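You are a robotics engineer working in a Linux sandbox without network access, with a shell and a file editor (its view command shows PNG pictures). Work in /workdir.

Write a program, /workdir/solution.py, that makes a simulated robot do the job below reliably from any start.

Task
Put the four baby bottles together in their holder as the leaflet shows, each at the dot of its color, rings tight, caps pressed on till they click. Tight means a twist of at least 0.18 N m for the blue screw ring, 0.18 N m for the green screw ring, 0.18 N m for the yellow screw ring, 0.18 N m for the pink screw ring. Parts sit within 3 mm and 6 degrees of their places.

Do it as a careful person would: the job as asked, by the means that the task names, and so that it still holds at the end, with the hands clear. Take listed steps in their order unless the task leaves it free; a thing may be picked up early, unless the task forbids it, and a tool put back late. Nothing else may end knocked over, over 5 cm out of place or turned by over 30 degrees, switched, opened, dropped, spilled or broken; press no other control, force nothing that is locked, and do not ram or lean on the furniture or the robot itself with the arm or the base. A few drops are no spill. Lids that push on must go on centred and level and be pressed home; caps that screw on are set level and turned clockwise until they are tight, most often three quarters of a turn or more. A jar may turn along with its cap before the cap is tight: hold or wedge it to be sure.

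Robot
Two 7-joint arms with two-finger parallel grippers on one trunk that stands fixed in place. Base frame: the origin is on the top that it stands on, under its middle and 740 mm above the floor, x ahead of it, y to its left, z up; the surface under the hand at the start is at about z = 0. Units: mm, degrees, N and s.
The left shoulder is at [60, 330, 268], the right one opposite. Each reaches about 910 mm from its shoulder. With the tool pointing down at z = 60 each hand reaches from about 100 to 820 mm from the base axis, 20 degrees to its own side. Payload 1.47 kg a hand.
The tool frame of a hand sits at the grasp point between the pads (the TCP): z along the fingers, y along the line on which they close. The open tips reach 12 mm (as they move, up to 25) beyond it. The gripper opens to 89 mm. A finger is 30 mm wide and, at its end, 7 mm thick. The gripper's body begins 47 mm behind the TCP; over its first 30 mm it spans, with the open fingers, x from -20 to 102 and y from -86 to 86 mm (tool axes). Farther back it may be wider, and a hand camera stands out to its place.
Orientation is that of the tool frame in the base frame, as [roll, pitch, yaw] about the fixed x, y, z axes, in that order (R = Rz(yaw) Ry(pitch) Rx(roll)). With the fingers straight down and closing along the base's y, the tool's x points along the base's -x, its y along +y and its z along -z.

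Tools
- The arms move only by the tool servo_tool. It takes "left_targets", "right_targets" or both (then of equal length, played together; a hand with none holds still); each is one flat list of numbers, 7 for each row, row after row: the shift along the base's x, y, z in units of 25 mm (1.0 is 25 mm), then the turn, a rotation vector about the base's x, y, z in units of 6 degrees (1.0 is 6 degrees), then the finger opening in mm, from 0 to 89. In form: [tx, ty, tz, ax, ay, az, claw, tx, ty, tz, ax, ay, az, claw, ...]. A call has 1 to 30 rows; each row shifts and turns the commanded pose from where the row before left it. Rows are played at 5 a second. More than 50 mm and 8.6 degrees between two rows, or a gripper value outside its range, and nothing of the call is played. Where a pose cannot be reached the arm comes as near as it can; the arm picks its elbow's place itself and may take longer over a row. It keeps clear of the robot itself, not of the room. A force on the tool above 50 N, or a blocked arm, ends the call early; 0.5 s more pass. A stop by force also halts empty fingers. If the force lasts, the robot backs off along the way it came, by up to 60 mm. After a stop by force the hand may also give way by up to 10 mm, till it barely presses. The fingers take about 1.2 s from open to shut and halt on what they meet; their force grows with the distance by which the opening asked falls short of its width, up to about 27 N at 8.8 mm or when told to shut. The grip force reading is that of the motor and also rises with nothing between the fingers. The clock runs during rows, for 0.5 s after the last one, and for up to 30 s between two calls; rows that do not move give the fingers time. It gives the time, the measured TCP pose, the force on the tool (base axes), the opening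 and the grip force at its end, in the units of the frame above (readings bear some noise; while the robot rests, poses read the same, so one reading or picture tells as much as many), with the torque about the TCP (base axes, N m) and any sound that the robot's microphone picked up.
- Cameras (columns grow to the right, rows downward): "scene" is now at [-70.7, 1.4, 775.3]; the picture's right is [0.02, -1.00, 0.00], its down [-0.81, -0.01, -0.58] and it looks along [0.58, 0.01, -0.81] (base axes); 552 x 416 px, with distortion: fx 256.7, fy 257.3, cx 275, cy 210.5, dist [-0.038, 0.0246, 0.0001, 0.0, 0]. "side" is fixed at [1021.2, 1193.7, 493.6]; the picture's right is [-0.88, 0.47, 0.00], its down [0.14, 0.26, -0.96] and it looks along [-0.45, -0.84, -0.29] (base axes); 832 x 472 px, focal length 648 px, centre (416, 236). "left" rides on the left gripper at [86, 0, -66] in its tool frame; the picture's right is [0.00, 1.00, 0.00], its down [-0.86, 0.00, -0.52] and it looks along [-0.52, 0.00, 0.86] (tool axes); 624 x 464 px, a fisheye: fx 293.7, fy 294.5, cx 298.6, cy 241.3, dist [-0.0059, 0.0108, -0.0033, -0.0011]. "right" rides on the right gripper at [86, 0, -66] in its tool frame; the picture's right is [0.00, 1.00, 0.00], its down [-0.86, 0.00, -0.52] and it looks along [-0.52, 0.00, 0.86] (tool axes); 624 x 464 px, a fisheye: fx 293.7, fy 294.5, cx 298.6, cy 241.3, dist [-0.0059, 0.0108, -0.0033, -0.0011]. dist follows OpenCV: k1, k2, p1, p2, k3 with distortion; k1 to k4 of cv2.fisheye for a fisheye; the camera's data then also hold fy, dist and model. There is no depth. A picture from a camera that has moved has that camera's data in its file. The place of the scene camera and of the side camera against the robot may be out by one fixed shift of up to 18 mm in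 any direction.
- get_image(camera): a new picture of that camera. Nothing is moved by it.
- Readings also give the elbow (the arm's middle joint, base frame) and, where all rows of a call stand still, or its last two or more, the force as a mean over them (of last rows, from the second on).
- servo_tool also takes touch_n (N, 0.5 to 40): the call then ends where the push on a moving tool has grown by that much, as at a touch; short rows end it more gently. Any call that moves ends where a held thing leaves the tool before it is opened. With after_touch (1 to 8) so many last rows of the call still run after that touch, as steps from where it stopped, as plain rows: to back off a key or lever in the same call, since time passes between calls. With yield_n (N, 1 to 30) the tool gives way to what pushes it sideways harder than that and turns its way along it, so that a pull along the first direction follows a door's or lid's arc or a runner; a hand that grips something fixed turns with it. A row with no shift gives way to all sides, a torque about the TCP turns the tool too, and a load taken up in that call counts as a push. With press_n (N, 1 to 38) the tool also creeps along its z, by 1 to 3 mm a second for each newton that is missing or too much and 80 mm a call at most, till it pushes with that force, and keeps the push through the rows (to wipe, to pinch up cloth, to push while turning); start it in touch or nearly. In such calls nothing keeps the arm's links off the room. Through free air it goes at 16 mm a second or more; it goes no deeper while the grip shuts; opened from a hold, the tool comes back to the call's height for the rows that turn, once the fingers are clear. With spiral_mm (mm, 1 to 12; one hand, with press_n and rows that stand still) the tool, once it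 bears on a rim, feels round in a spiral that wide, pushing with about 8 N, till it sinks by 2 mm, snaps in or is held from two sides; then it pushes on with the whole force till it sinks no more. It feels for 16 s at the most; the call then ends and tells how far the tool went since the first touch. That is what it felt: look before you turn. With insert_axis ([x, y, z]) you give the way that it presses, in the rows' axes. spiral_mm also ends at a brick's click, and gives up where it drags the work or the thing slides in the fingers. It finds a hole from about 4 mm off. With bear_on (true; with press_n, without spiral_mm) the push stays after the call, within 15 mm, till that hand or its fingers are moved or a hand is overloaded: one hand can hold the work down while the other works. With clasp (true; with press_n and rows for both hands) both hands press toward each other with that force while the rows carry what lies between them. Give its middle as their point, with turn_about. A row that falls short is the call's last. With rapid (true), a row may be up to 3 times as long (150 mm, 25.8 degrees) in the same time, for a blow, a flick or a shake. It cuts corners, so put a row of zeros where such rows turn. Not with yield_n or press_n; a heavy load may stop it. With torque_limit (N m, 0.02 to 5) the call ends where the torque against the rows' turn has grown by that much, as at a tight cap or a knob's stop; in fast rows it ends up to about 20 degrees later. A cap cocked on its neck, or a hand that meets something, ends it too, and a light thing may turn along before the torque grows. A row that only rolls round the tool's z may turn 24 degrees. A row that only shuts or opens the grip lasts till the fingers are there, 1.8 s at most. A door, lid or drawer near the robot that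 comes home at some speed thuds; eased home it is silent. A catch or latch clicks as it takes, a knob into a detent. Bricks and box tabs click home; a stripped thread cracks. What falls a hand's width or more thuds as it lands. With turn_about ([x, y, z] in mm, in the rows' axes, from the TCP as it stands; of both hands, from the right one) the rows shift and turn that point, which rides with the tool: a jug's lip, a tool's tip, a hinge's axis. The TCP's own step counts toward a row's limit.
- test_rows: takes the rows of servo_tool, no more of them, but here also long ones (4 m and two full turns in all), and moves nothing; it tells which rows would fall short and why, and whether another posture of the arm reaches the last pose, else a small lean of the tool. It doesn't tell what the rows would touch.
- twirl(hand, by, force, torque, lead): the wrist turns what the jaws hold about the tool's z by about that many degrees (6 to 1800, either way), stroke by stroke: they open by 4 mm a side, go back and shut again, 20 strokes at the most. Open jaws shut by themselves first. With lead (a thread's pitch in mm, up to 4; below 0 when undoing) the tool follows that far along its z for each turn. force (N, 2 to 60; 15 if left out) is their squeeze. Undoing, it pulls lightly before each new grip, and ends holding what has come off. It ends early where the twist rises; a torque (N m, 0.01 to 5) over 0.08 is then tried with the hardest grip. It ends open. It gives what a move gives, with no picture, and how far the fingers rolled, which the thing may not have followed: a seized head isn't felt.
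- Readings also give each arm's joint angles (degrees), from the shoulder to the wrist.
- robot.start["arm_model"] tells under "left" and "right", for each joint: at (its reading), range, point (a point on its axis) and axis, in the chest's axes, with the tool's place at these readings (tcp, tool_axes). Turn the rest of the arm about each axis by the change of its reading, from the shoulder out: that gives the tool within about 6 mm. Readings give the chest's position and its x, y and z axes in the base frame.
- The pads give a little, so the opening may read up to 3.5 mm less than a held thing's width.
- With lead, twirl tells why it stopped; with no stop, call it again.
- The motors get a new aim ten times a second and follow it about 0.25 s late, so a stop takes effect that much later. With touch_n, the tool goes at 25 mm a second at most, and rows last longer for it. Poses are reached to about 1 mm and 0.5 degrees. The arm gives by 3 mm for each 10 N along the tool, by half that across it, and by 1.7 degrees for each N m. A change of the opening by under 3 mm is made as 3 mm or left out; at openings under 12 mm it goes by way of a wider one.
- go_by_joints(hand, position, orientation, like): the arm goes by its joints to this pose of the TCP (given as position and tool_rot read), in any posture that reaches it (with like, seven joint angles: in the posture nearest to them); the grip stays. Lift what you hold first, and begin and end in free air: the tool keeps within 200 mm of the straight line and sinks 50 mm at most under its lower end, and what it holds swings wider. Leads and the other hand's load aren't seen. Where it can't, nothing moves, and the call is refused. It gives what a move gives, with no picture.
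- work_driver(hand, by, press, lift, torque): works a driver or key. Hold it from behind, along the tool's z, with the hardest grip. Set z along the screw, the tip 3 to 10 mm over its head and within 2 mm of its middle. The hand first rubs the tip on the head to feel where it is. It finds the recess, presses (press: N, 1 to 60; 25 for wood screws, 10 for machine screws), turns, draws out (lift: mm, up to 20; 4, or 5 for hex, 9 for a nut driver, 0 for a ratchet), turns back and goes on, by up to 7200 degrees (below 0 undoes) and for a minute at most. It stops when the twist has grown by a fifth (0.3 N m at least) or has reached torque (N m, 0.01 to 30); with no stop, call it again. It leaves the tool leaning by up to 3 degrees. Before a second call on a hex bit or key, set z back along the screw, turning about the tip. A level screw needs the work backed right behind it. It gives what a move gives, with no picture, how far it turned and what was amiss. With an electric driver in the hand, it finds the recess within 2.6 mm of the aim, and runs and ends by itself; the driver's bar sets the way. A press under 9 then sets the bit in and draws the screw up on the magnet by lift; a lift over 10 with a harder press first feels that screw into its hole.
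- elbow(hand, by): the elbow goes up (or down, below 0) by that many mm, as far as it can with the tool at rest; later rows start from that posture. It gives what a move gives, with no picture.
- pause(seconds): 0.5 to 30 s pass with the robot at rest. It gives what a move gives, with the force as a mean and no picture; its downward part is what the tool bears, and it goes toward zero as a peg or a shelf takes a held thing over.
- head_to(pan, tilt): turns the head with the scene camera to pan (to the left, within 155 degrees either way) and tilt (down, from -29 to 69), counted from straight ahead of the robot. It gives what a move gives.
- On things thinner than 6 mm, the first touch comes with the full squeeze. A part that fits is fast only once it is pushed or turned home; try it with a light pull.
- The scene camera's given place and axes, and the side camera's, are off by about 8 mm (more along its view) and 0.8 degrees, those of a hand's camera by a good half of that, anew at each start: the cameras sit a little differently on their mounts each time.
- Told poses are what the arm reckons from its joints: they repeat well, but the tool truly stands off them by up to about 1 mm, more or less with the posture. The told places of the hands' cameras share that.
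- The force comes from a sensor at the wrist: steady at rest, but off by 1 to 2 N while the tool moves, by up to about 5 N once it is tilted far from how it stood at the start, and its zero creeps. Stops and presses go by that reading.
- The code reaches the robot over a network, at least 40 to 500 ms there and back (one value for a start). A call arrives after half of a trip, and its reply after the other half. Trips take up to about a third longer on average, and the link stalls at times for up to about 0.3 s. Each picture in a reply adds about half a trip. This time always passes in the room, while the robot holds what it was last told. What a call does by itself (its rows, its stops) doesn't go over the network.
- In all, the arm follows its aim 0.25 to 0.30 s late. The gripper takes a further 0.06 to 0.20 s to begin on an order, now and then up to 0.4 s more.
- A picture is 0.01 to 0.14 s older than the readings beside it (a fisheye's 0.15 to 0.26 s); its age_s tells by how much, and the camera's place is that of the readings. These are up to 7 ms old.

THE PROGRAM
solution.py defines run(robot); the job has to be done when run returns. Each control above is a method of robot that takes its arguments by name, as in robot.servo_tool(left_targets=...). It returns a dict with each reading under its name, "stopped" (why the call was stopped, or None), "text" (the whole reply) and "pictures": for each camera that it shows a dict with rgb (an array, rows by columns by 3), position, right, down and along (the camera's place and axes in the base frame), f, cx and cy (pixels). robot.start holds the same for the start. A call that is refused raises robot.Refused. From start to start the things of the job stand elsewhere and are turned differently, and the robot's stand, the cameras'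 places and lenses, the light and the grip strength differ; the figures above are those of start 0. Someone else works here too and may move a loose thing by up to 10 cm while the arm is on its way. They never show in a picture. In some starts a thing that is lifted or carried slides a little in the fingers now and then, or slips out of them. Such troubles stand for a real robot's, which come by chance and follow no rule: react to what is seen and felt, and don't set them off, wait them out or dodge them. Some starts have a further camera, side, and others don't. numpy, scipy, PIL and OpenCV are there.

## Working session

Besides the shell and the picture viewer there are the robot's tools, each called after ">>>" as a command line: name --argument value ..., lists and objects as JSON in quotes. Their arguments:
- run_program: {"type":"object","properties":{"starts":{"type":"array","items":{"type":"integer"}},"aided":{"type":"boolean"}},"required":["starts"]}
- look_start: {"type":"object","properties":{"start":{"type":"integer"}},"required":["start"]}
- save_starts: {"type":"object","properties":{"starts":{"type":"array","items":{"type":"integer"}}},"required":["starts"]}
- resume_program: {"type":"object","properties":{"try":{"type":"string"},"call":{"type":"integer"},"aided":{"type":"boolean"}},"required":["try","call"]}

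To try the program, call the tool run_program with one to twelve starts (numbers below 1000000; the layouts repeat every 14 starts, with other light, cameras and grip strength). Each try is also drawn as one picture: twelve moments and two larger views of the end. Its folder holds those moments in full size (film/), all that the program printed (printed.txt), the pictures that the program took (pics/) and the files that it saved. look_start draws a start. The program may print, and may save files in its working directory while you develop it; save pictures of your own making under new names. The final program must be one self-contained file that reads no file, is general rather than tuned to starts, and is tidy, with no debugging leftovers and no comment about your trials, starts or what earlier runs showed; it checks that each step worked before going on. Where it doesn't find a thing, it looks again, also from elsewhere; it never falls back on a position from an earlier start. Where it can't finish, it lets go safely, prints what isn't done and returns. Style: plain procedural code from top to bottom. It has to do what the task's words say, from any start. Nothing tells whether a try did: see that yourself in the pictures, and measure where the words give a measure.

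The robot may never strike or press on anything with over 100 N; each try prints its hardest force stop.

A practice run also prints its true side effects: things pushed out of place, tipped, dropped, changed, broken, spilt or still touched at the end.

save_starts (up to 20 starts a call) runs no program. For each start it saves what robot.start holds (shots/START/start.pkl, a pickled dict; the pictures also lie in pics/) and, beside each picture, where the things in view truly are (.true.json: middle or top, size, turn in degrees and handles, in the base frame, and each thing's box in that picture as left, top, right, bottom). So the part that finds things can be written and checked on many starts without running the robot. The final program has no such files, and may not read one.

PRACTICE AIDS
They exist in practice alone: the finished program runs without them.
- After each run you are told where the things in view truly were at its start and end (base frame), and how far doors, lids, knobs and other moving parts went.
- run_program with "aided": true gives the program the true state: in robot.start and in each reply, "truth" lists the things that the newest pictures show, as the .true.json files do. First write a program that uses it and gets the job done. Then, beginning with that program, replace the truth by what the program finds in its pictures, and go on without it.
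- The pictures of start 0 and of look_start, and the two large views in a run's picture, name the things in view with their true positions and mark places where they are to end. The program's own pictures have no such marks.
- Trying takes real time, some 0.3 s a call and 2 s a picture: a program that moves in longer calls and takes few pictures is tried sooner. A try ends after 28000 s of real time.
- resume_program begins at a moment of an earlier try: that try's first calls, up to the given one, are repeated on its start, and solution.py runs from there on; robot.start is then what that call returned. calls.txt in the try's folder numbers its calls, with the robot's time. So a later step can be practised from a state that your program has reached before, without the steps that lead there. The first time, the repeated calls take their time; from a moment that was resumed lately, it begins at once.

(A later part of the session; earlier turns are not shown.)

View /workdir/v/ends.png

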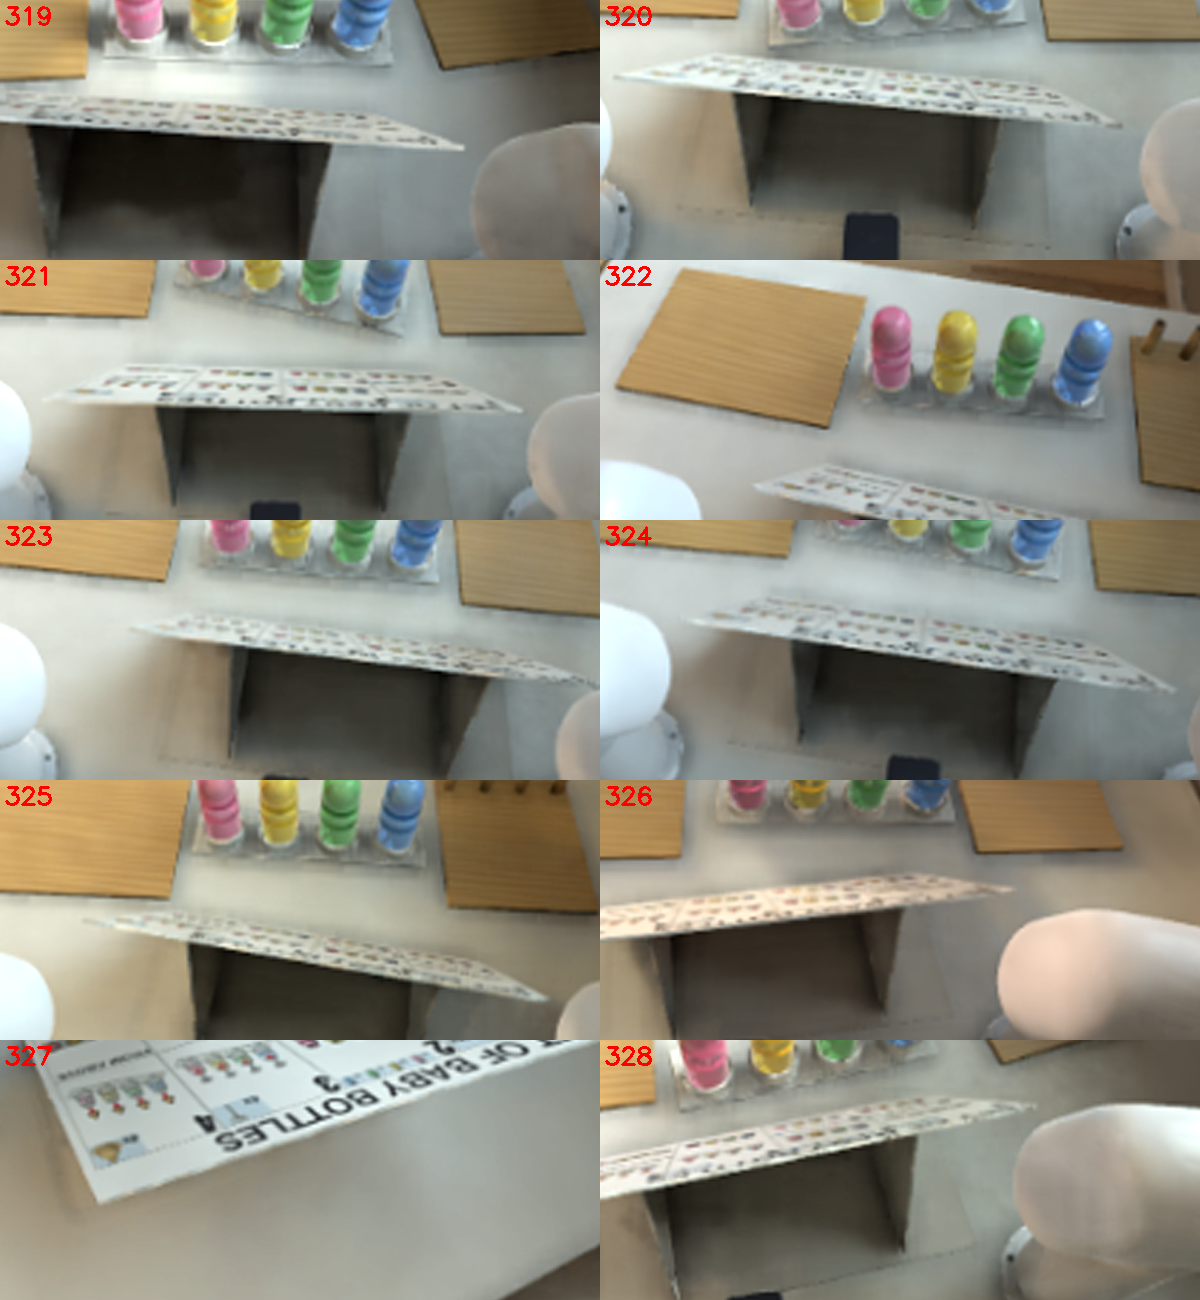

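```bash
cd /workdir && python3 - <<'EOF'
import cv2, numpy as np, glob
ims=[]
for s in range(319,329):
    im=cv2.imread(sorted(glob.glob(f'runs/054_start{s}/film/*.png'))[-1]); k=im.shape[1]/552
    hsv=cv2.cvtColor(im,cv2.COLOR_BGR2HSV)
    g=((hsv[...,0]>45)&(hsv[...,0]<78)&(hsv[...,1]>80)&(hsv[...,2]>35)).astype(np.uint8); g[:im.shape[0]//4]=0
    n,lab,st,cen=cv2.connectedComponentsWithStats(g); c=cen[1+st[1:,4].argmax()]
    z=3.3/k; M=np.array([[z,0,330-z*c[0]],[0,z,130-z*c[1]]])
    im=cv2.warpAffine(im,M,(600,260),flags=cv2.INTER_CUBIC)
    im=np.clip(im*(230./max(60,np.percentile(im,97))),0,255).astype(np.uint8)
    cv2.putText(im,str(s),(4,24),0,0.8,(0,0,255),2); ims.append(im)
cv2.imwrite('v/ends.png',np.vstack([np.hstack(ims[i:i+2]) for i in range(0,10,2)]))
EOF
```

```text
(no output)
```

View /workdir/v/ends.png

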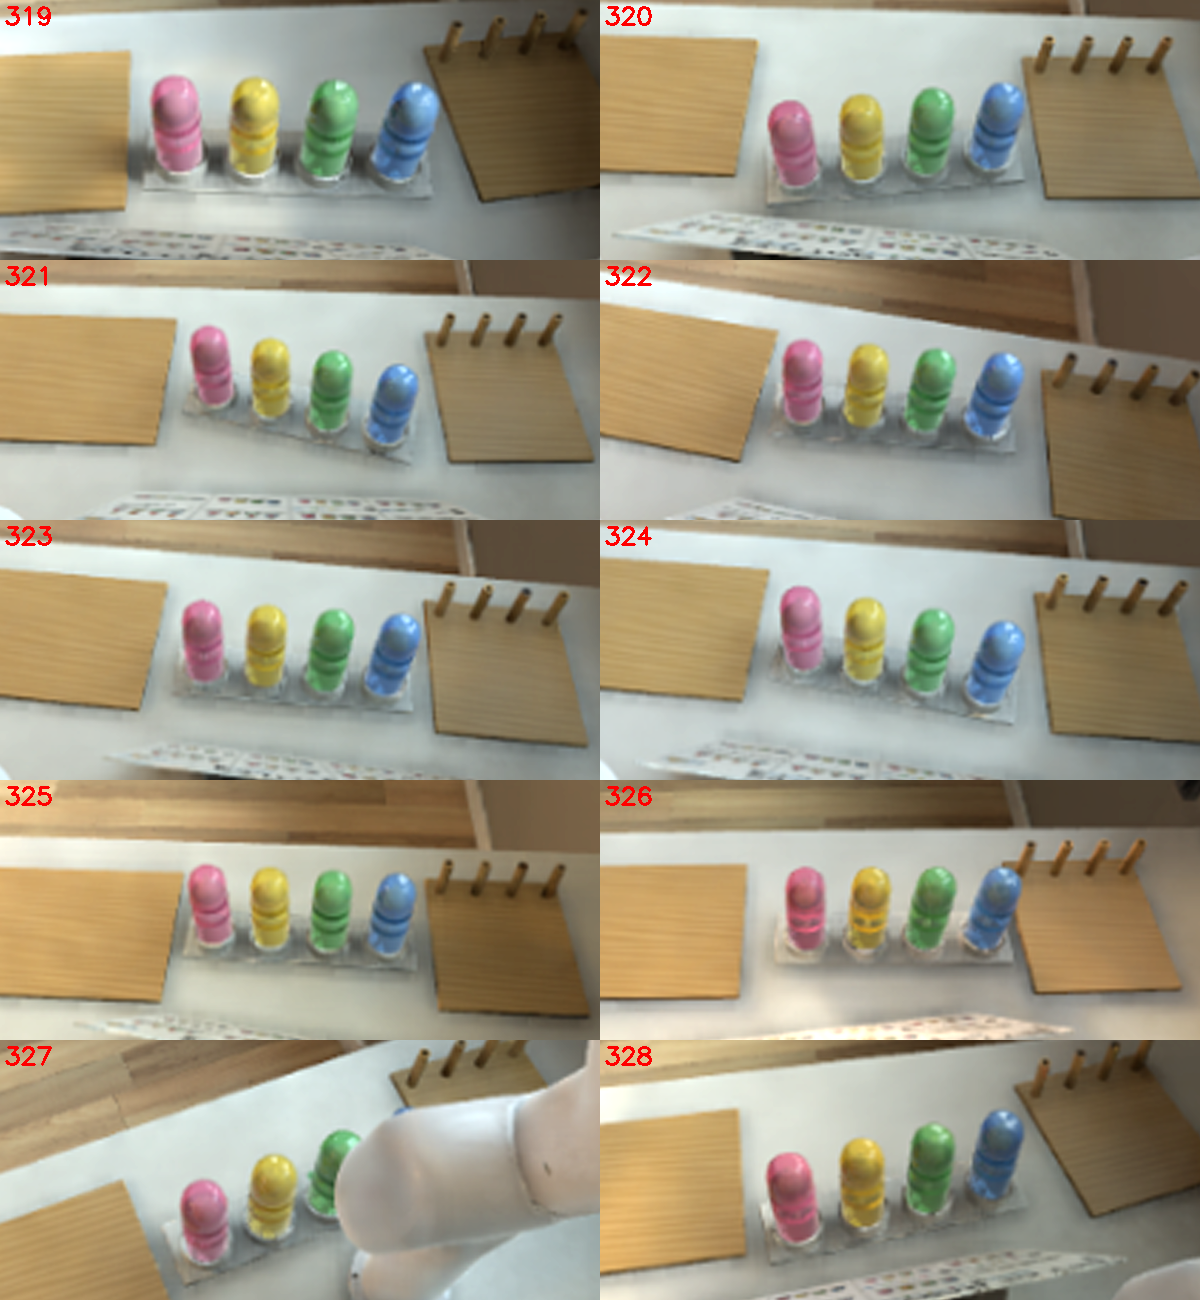

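```bash
cd /workdir && python3 - <<'EOF'
import cv2, numpy as np, glob
ims=[]
for s,c in ((324,305),(326,308),(327,76),(327,91),(327,987),(327,1228),(328,160),(328,258)):
    fs=[f for k in (c+2,c+1,c+3) for f in glob.glob(f'runs/054_start{s}/pics/{k:03d}_*.png')]
    if not fs: print('none',s,c); ims.append(np.zeros((400,538,3),np.uint8)); continue
    im=cv2.resize(cv2.imread(fs[0]),(538,400))
    im=np.clip(im*(230./max(60,np.percentile(im,97))),0,255).astype(np.uint8)
    cv2.putText(im,f'{s} call {c}',(4,24),0,0.8,(0,0,255),2); ims.append(im)
ims.append(np.zeros_like(ims[0]))
cv2.imwrite('v/slips.png',np.vstack([np.hstack(ims[i:i+3]) for i in range(0,9,3)]))
EOF
```

```text
none 324 305
none 326 308
none 327 76
none 327 91
none 327 987
```

View /workdir/v/slips.png

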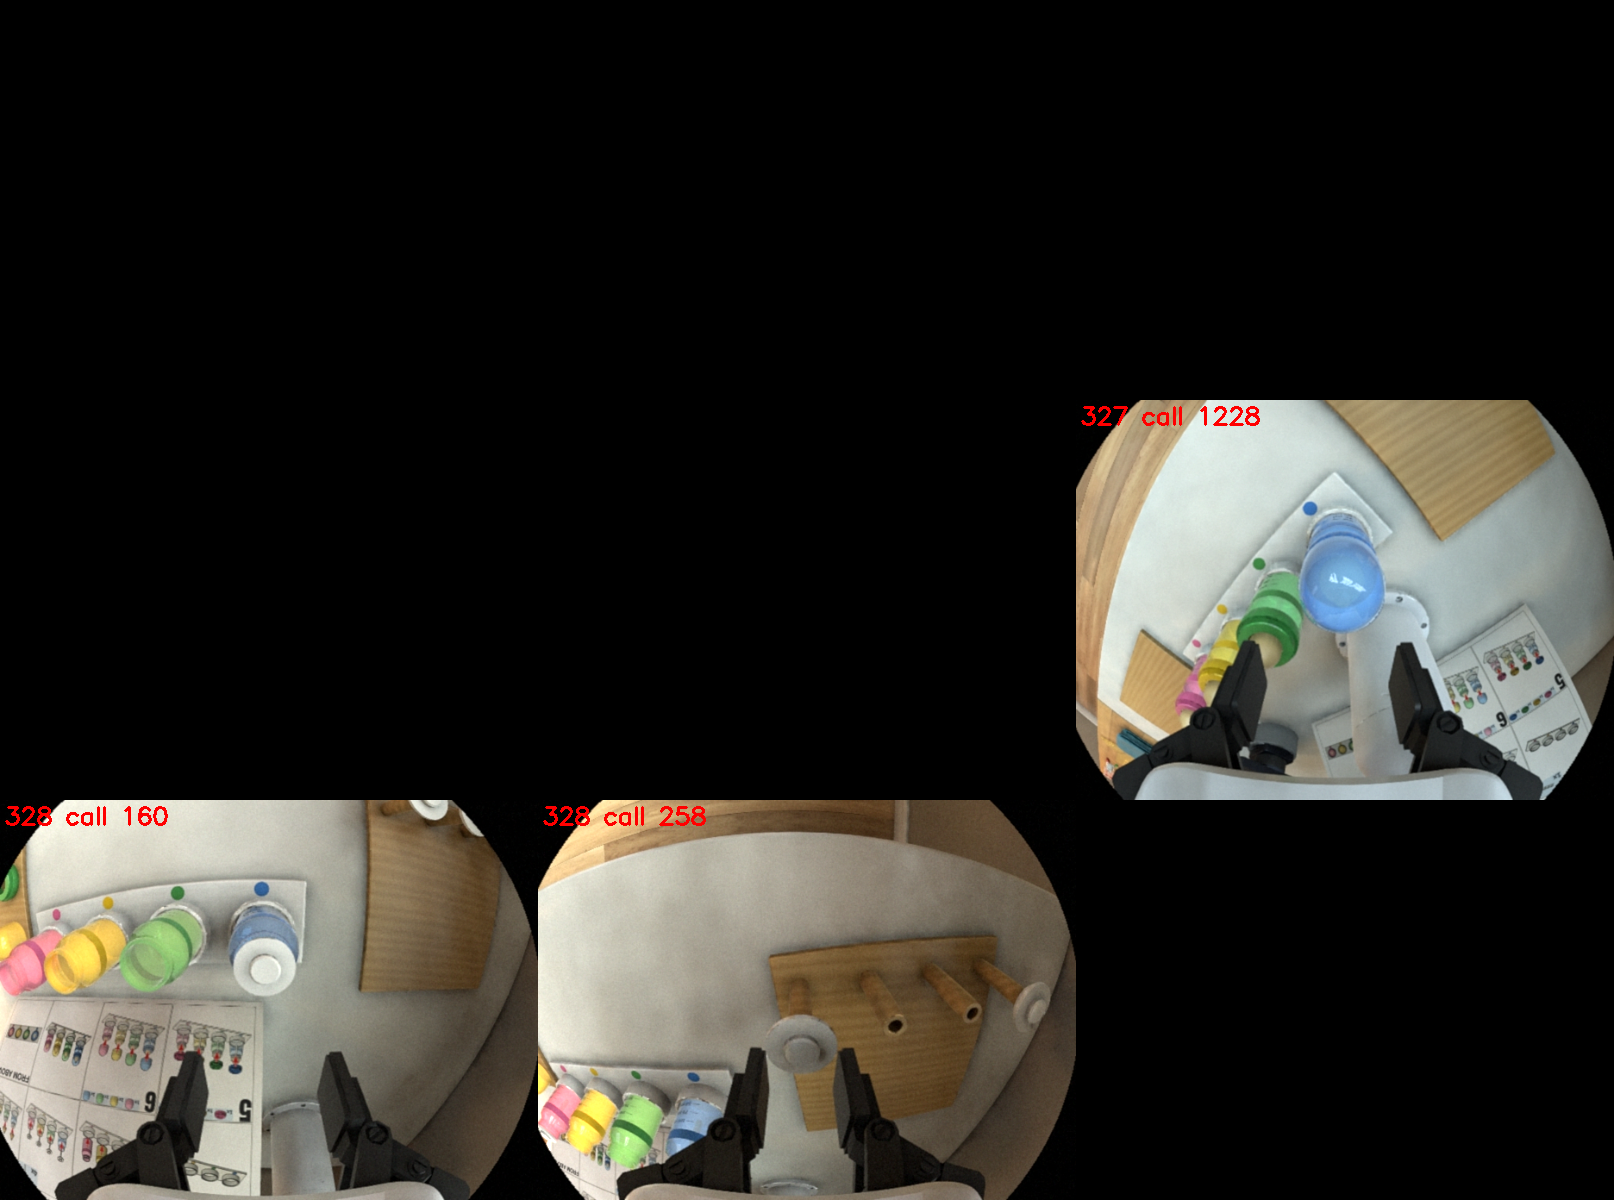

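```bash
cd /workdir && python3 - <<'EOF'
import cv2, numpy as np, glob, os
ims=[]
for s,c in ((324,305),(326,308),(327,76),(327,91),(327,987),(327,1228),(328,160),(328,258)):
    calls=[int(l.split()[0]) for l in open(f'runs/054_start{s}/calls.txt') if 'get_image' in l]
    fs=sorted((f for f in glob.glob(f'runs/054_start{s}/pics/*.png') if not os.path.basename(f).startswith('000')), key=lambda f:int(os.path.basename(f).split('_')[0]))
    f=fs[calls.index(c+2)-len(calls)]; print(s,c,len(calls),len(fs),os.path.basename(f))
    im=cv2.resize(cv2.imread(f),(538,400))
    im=np.clip(im*(230./max(60,np.percentile(im,97))),0,255).astype(np.uint8)
    cv2.putText(im,f'{s} call {c}',(4,24),0,0.8,(0,0,255),2); ims.append(im)
ims.append(np.zeros_like(ims[0]))
cv2.imwrite('v/slips.png',np.vstack([np.hstack(ims[i:i+3]) for i in range(0,9,3)]))
EOF
cmp solution.py /tmp/final_b.py && echo final
```

```text
324 305 96 96 351_left.png
326 308 96 96 353_left.png
327 76 123 123 097_right.png
327 91 123 123 115_right.png
327 987 123 123 1081_left.png
327 1228 123 123 1333_right.png
328 160 101 101 197_right.png
328 258 101 101 304_right.png
final
```

View /workdir/v/slips.png

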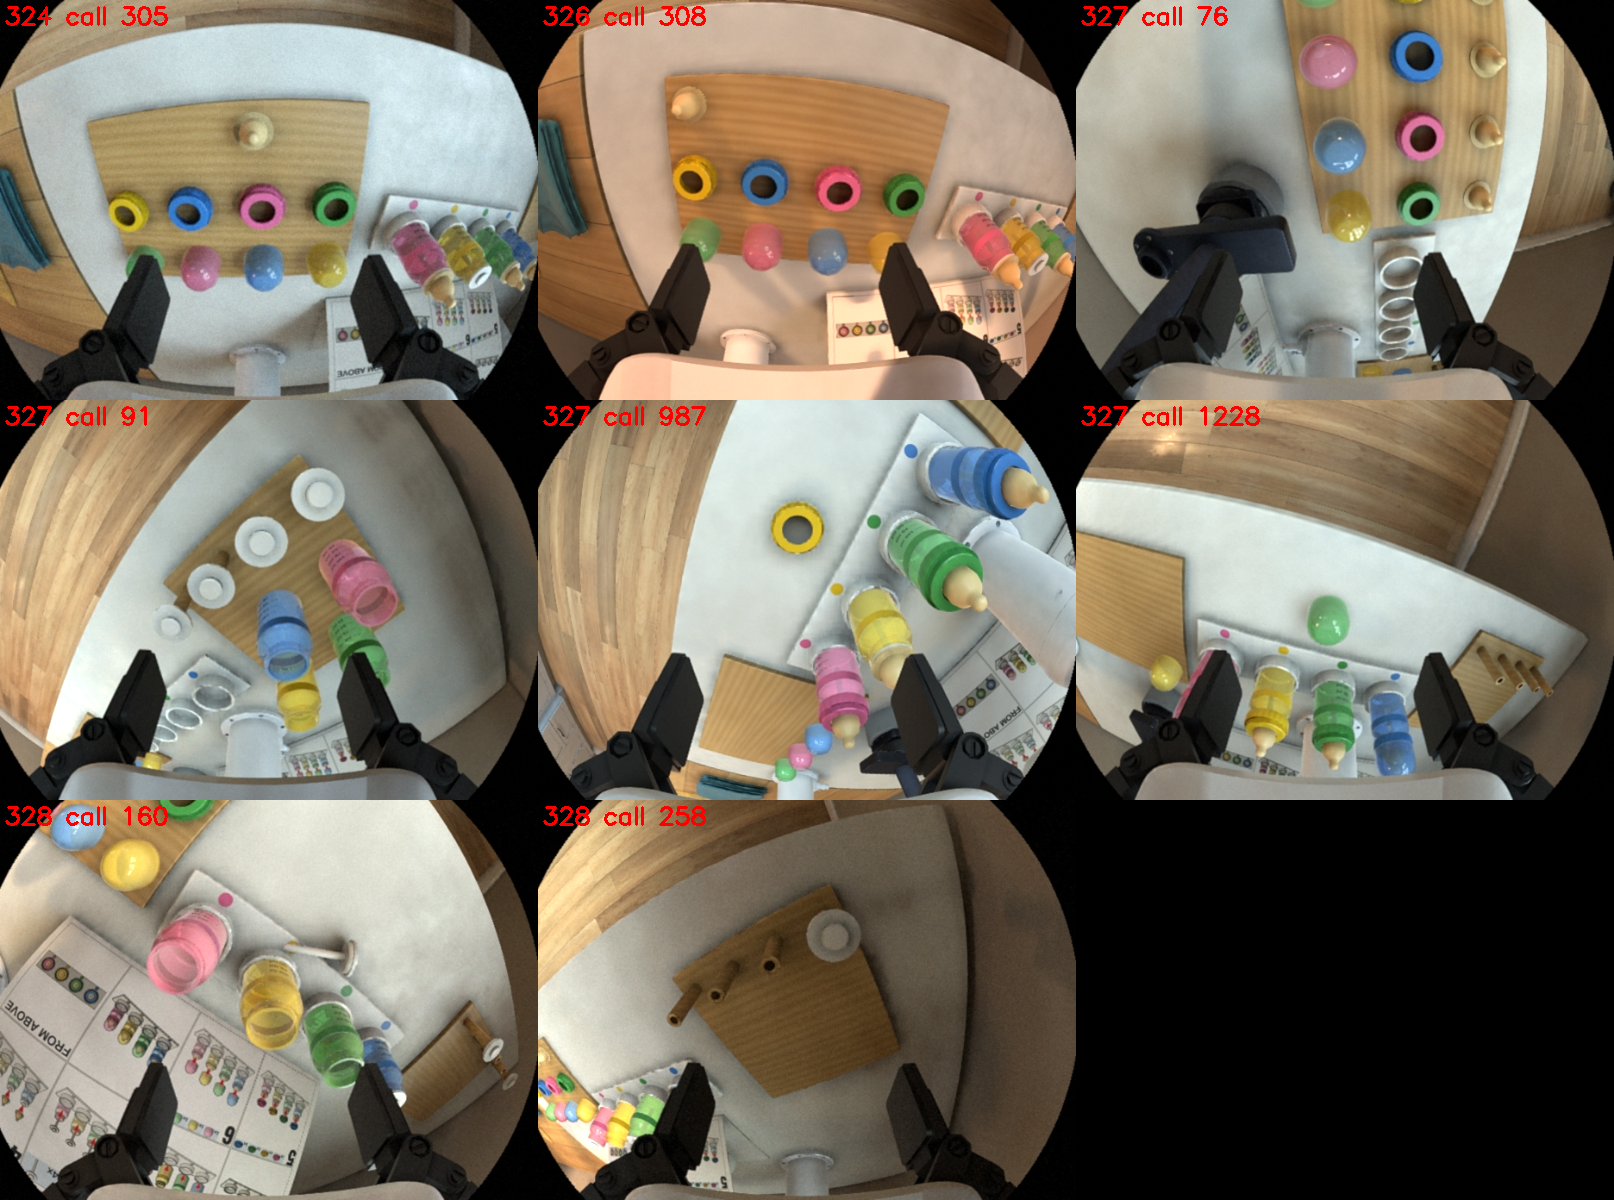

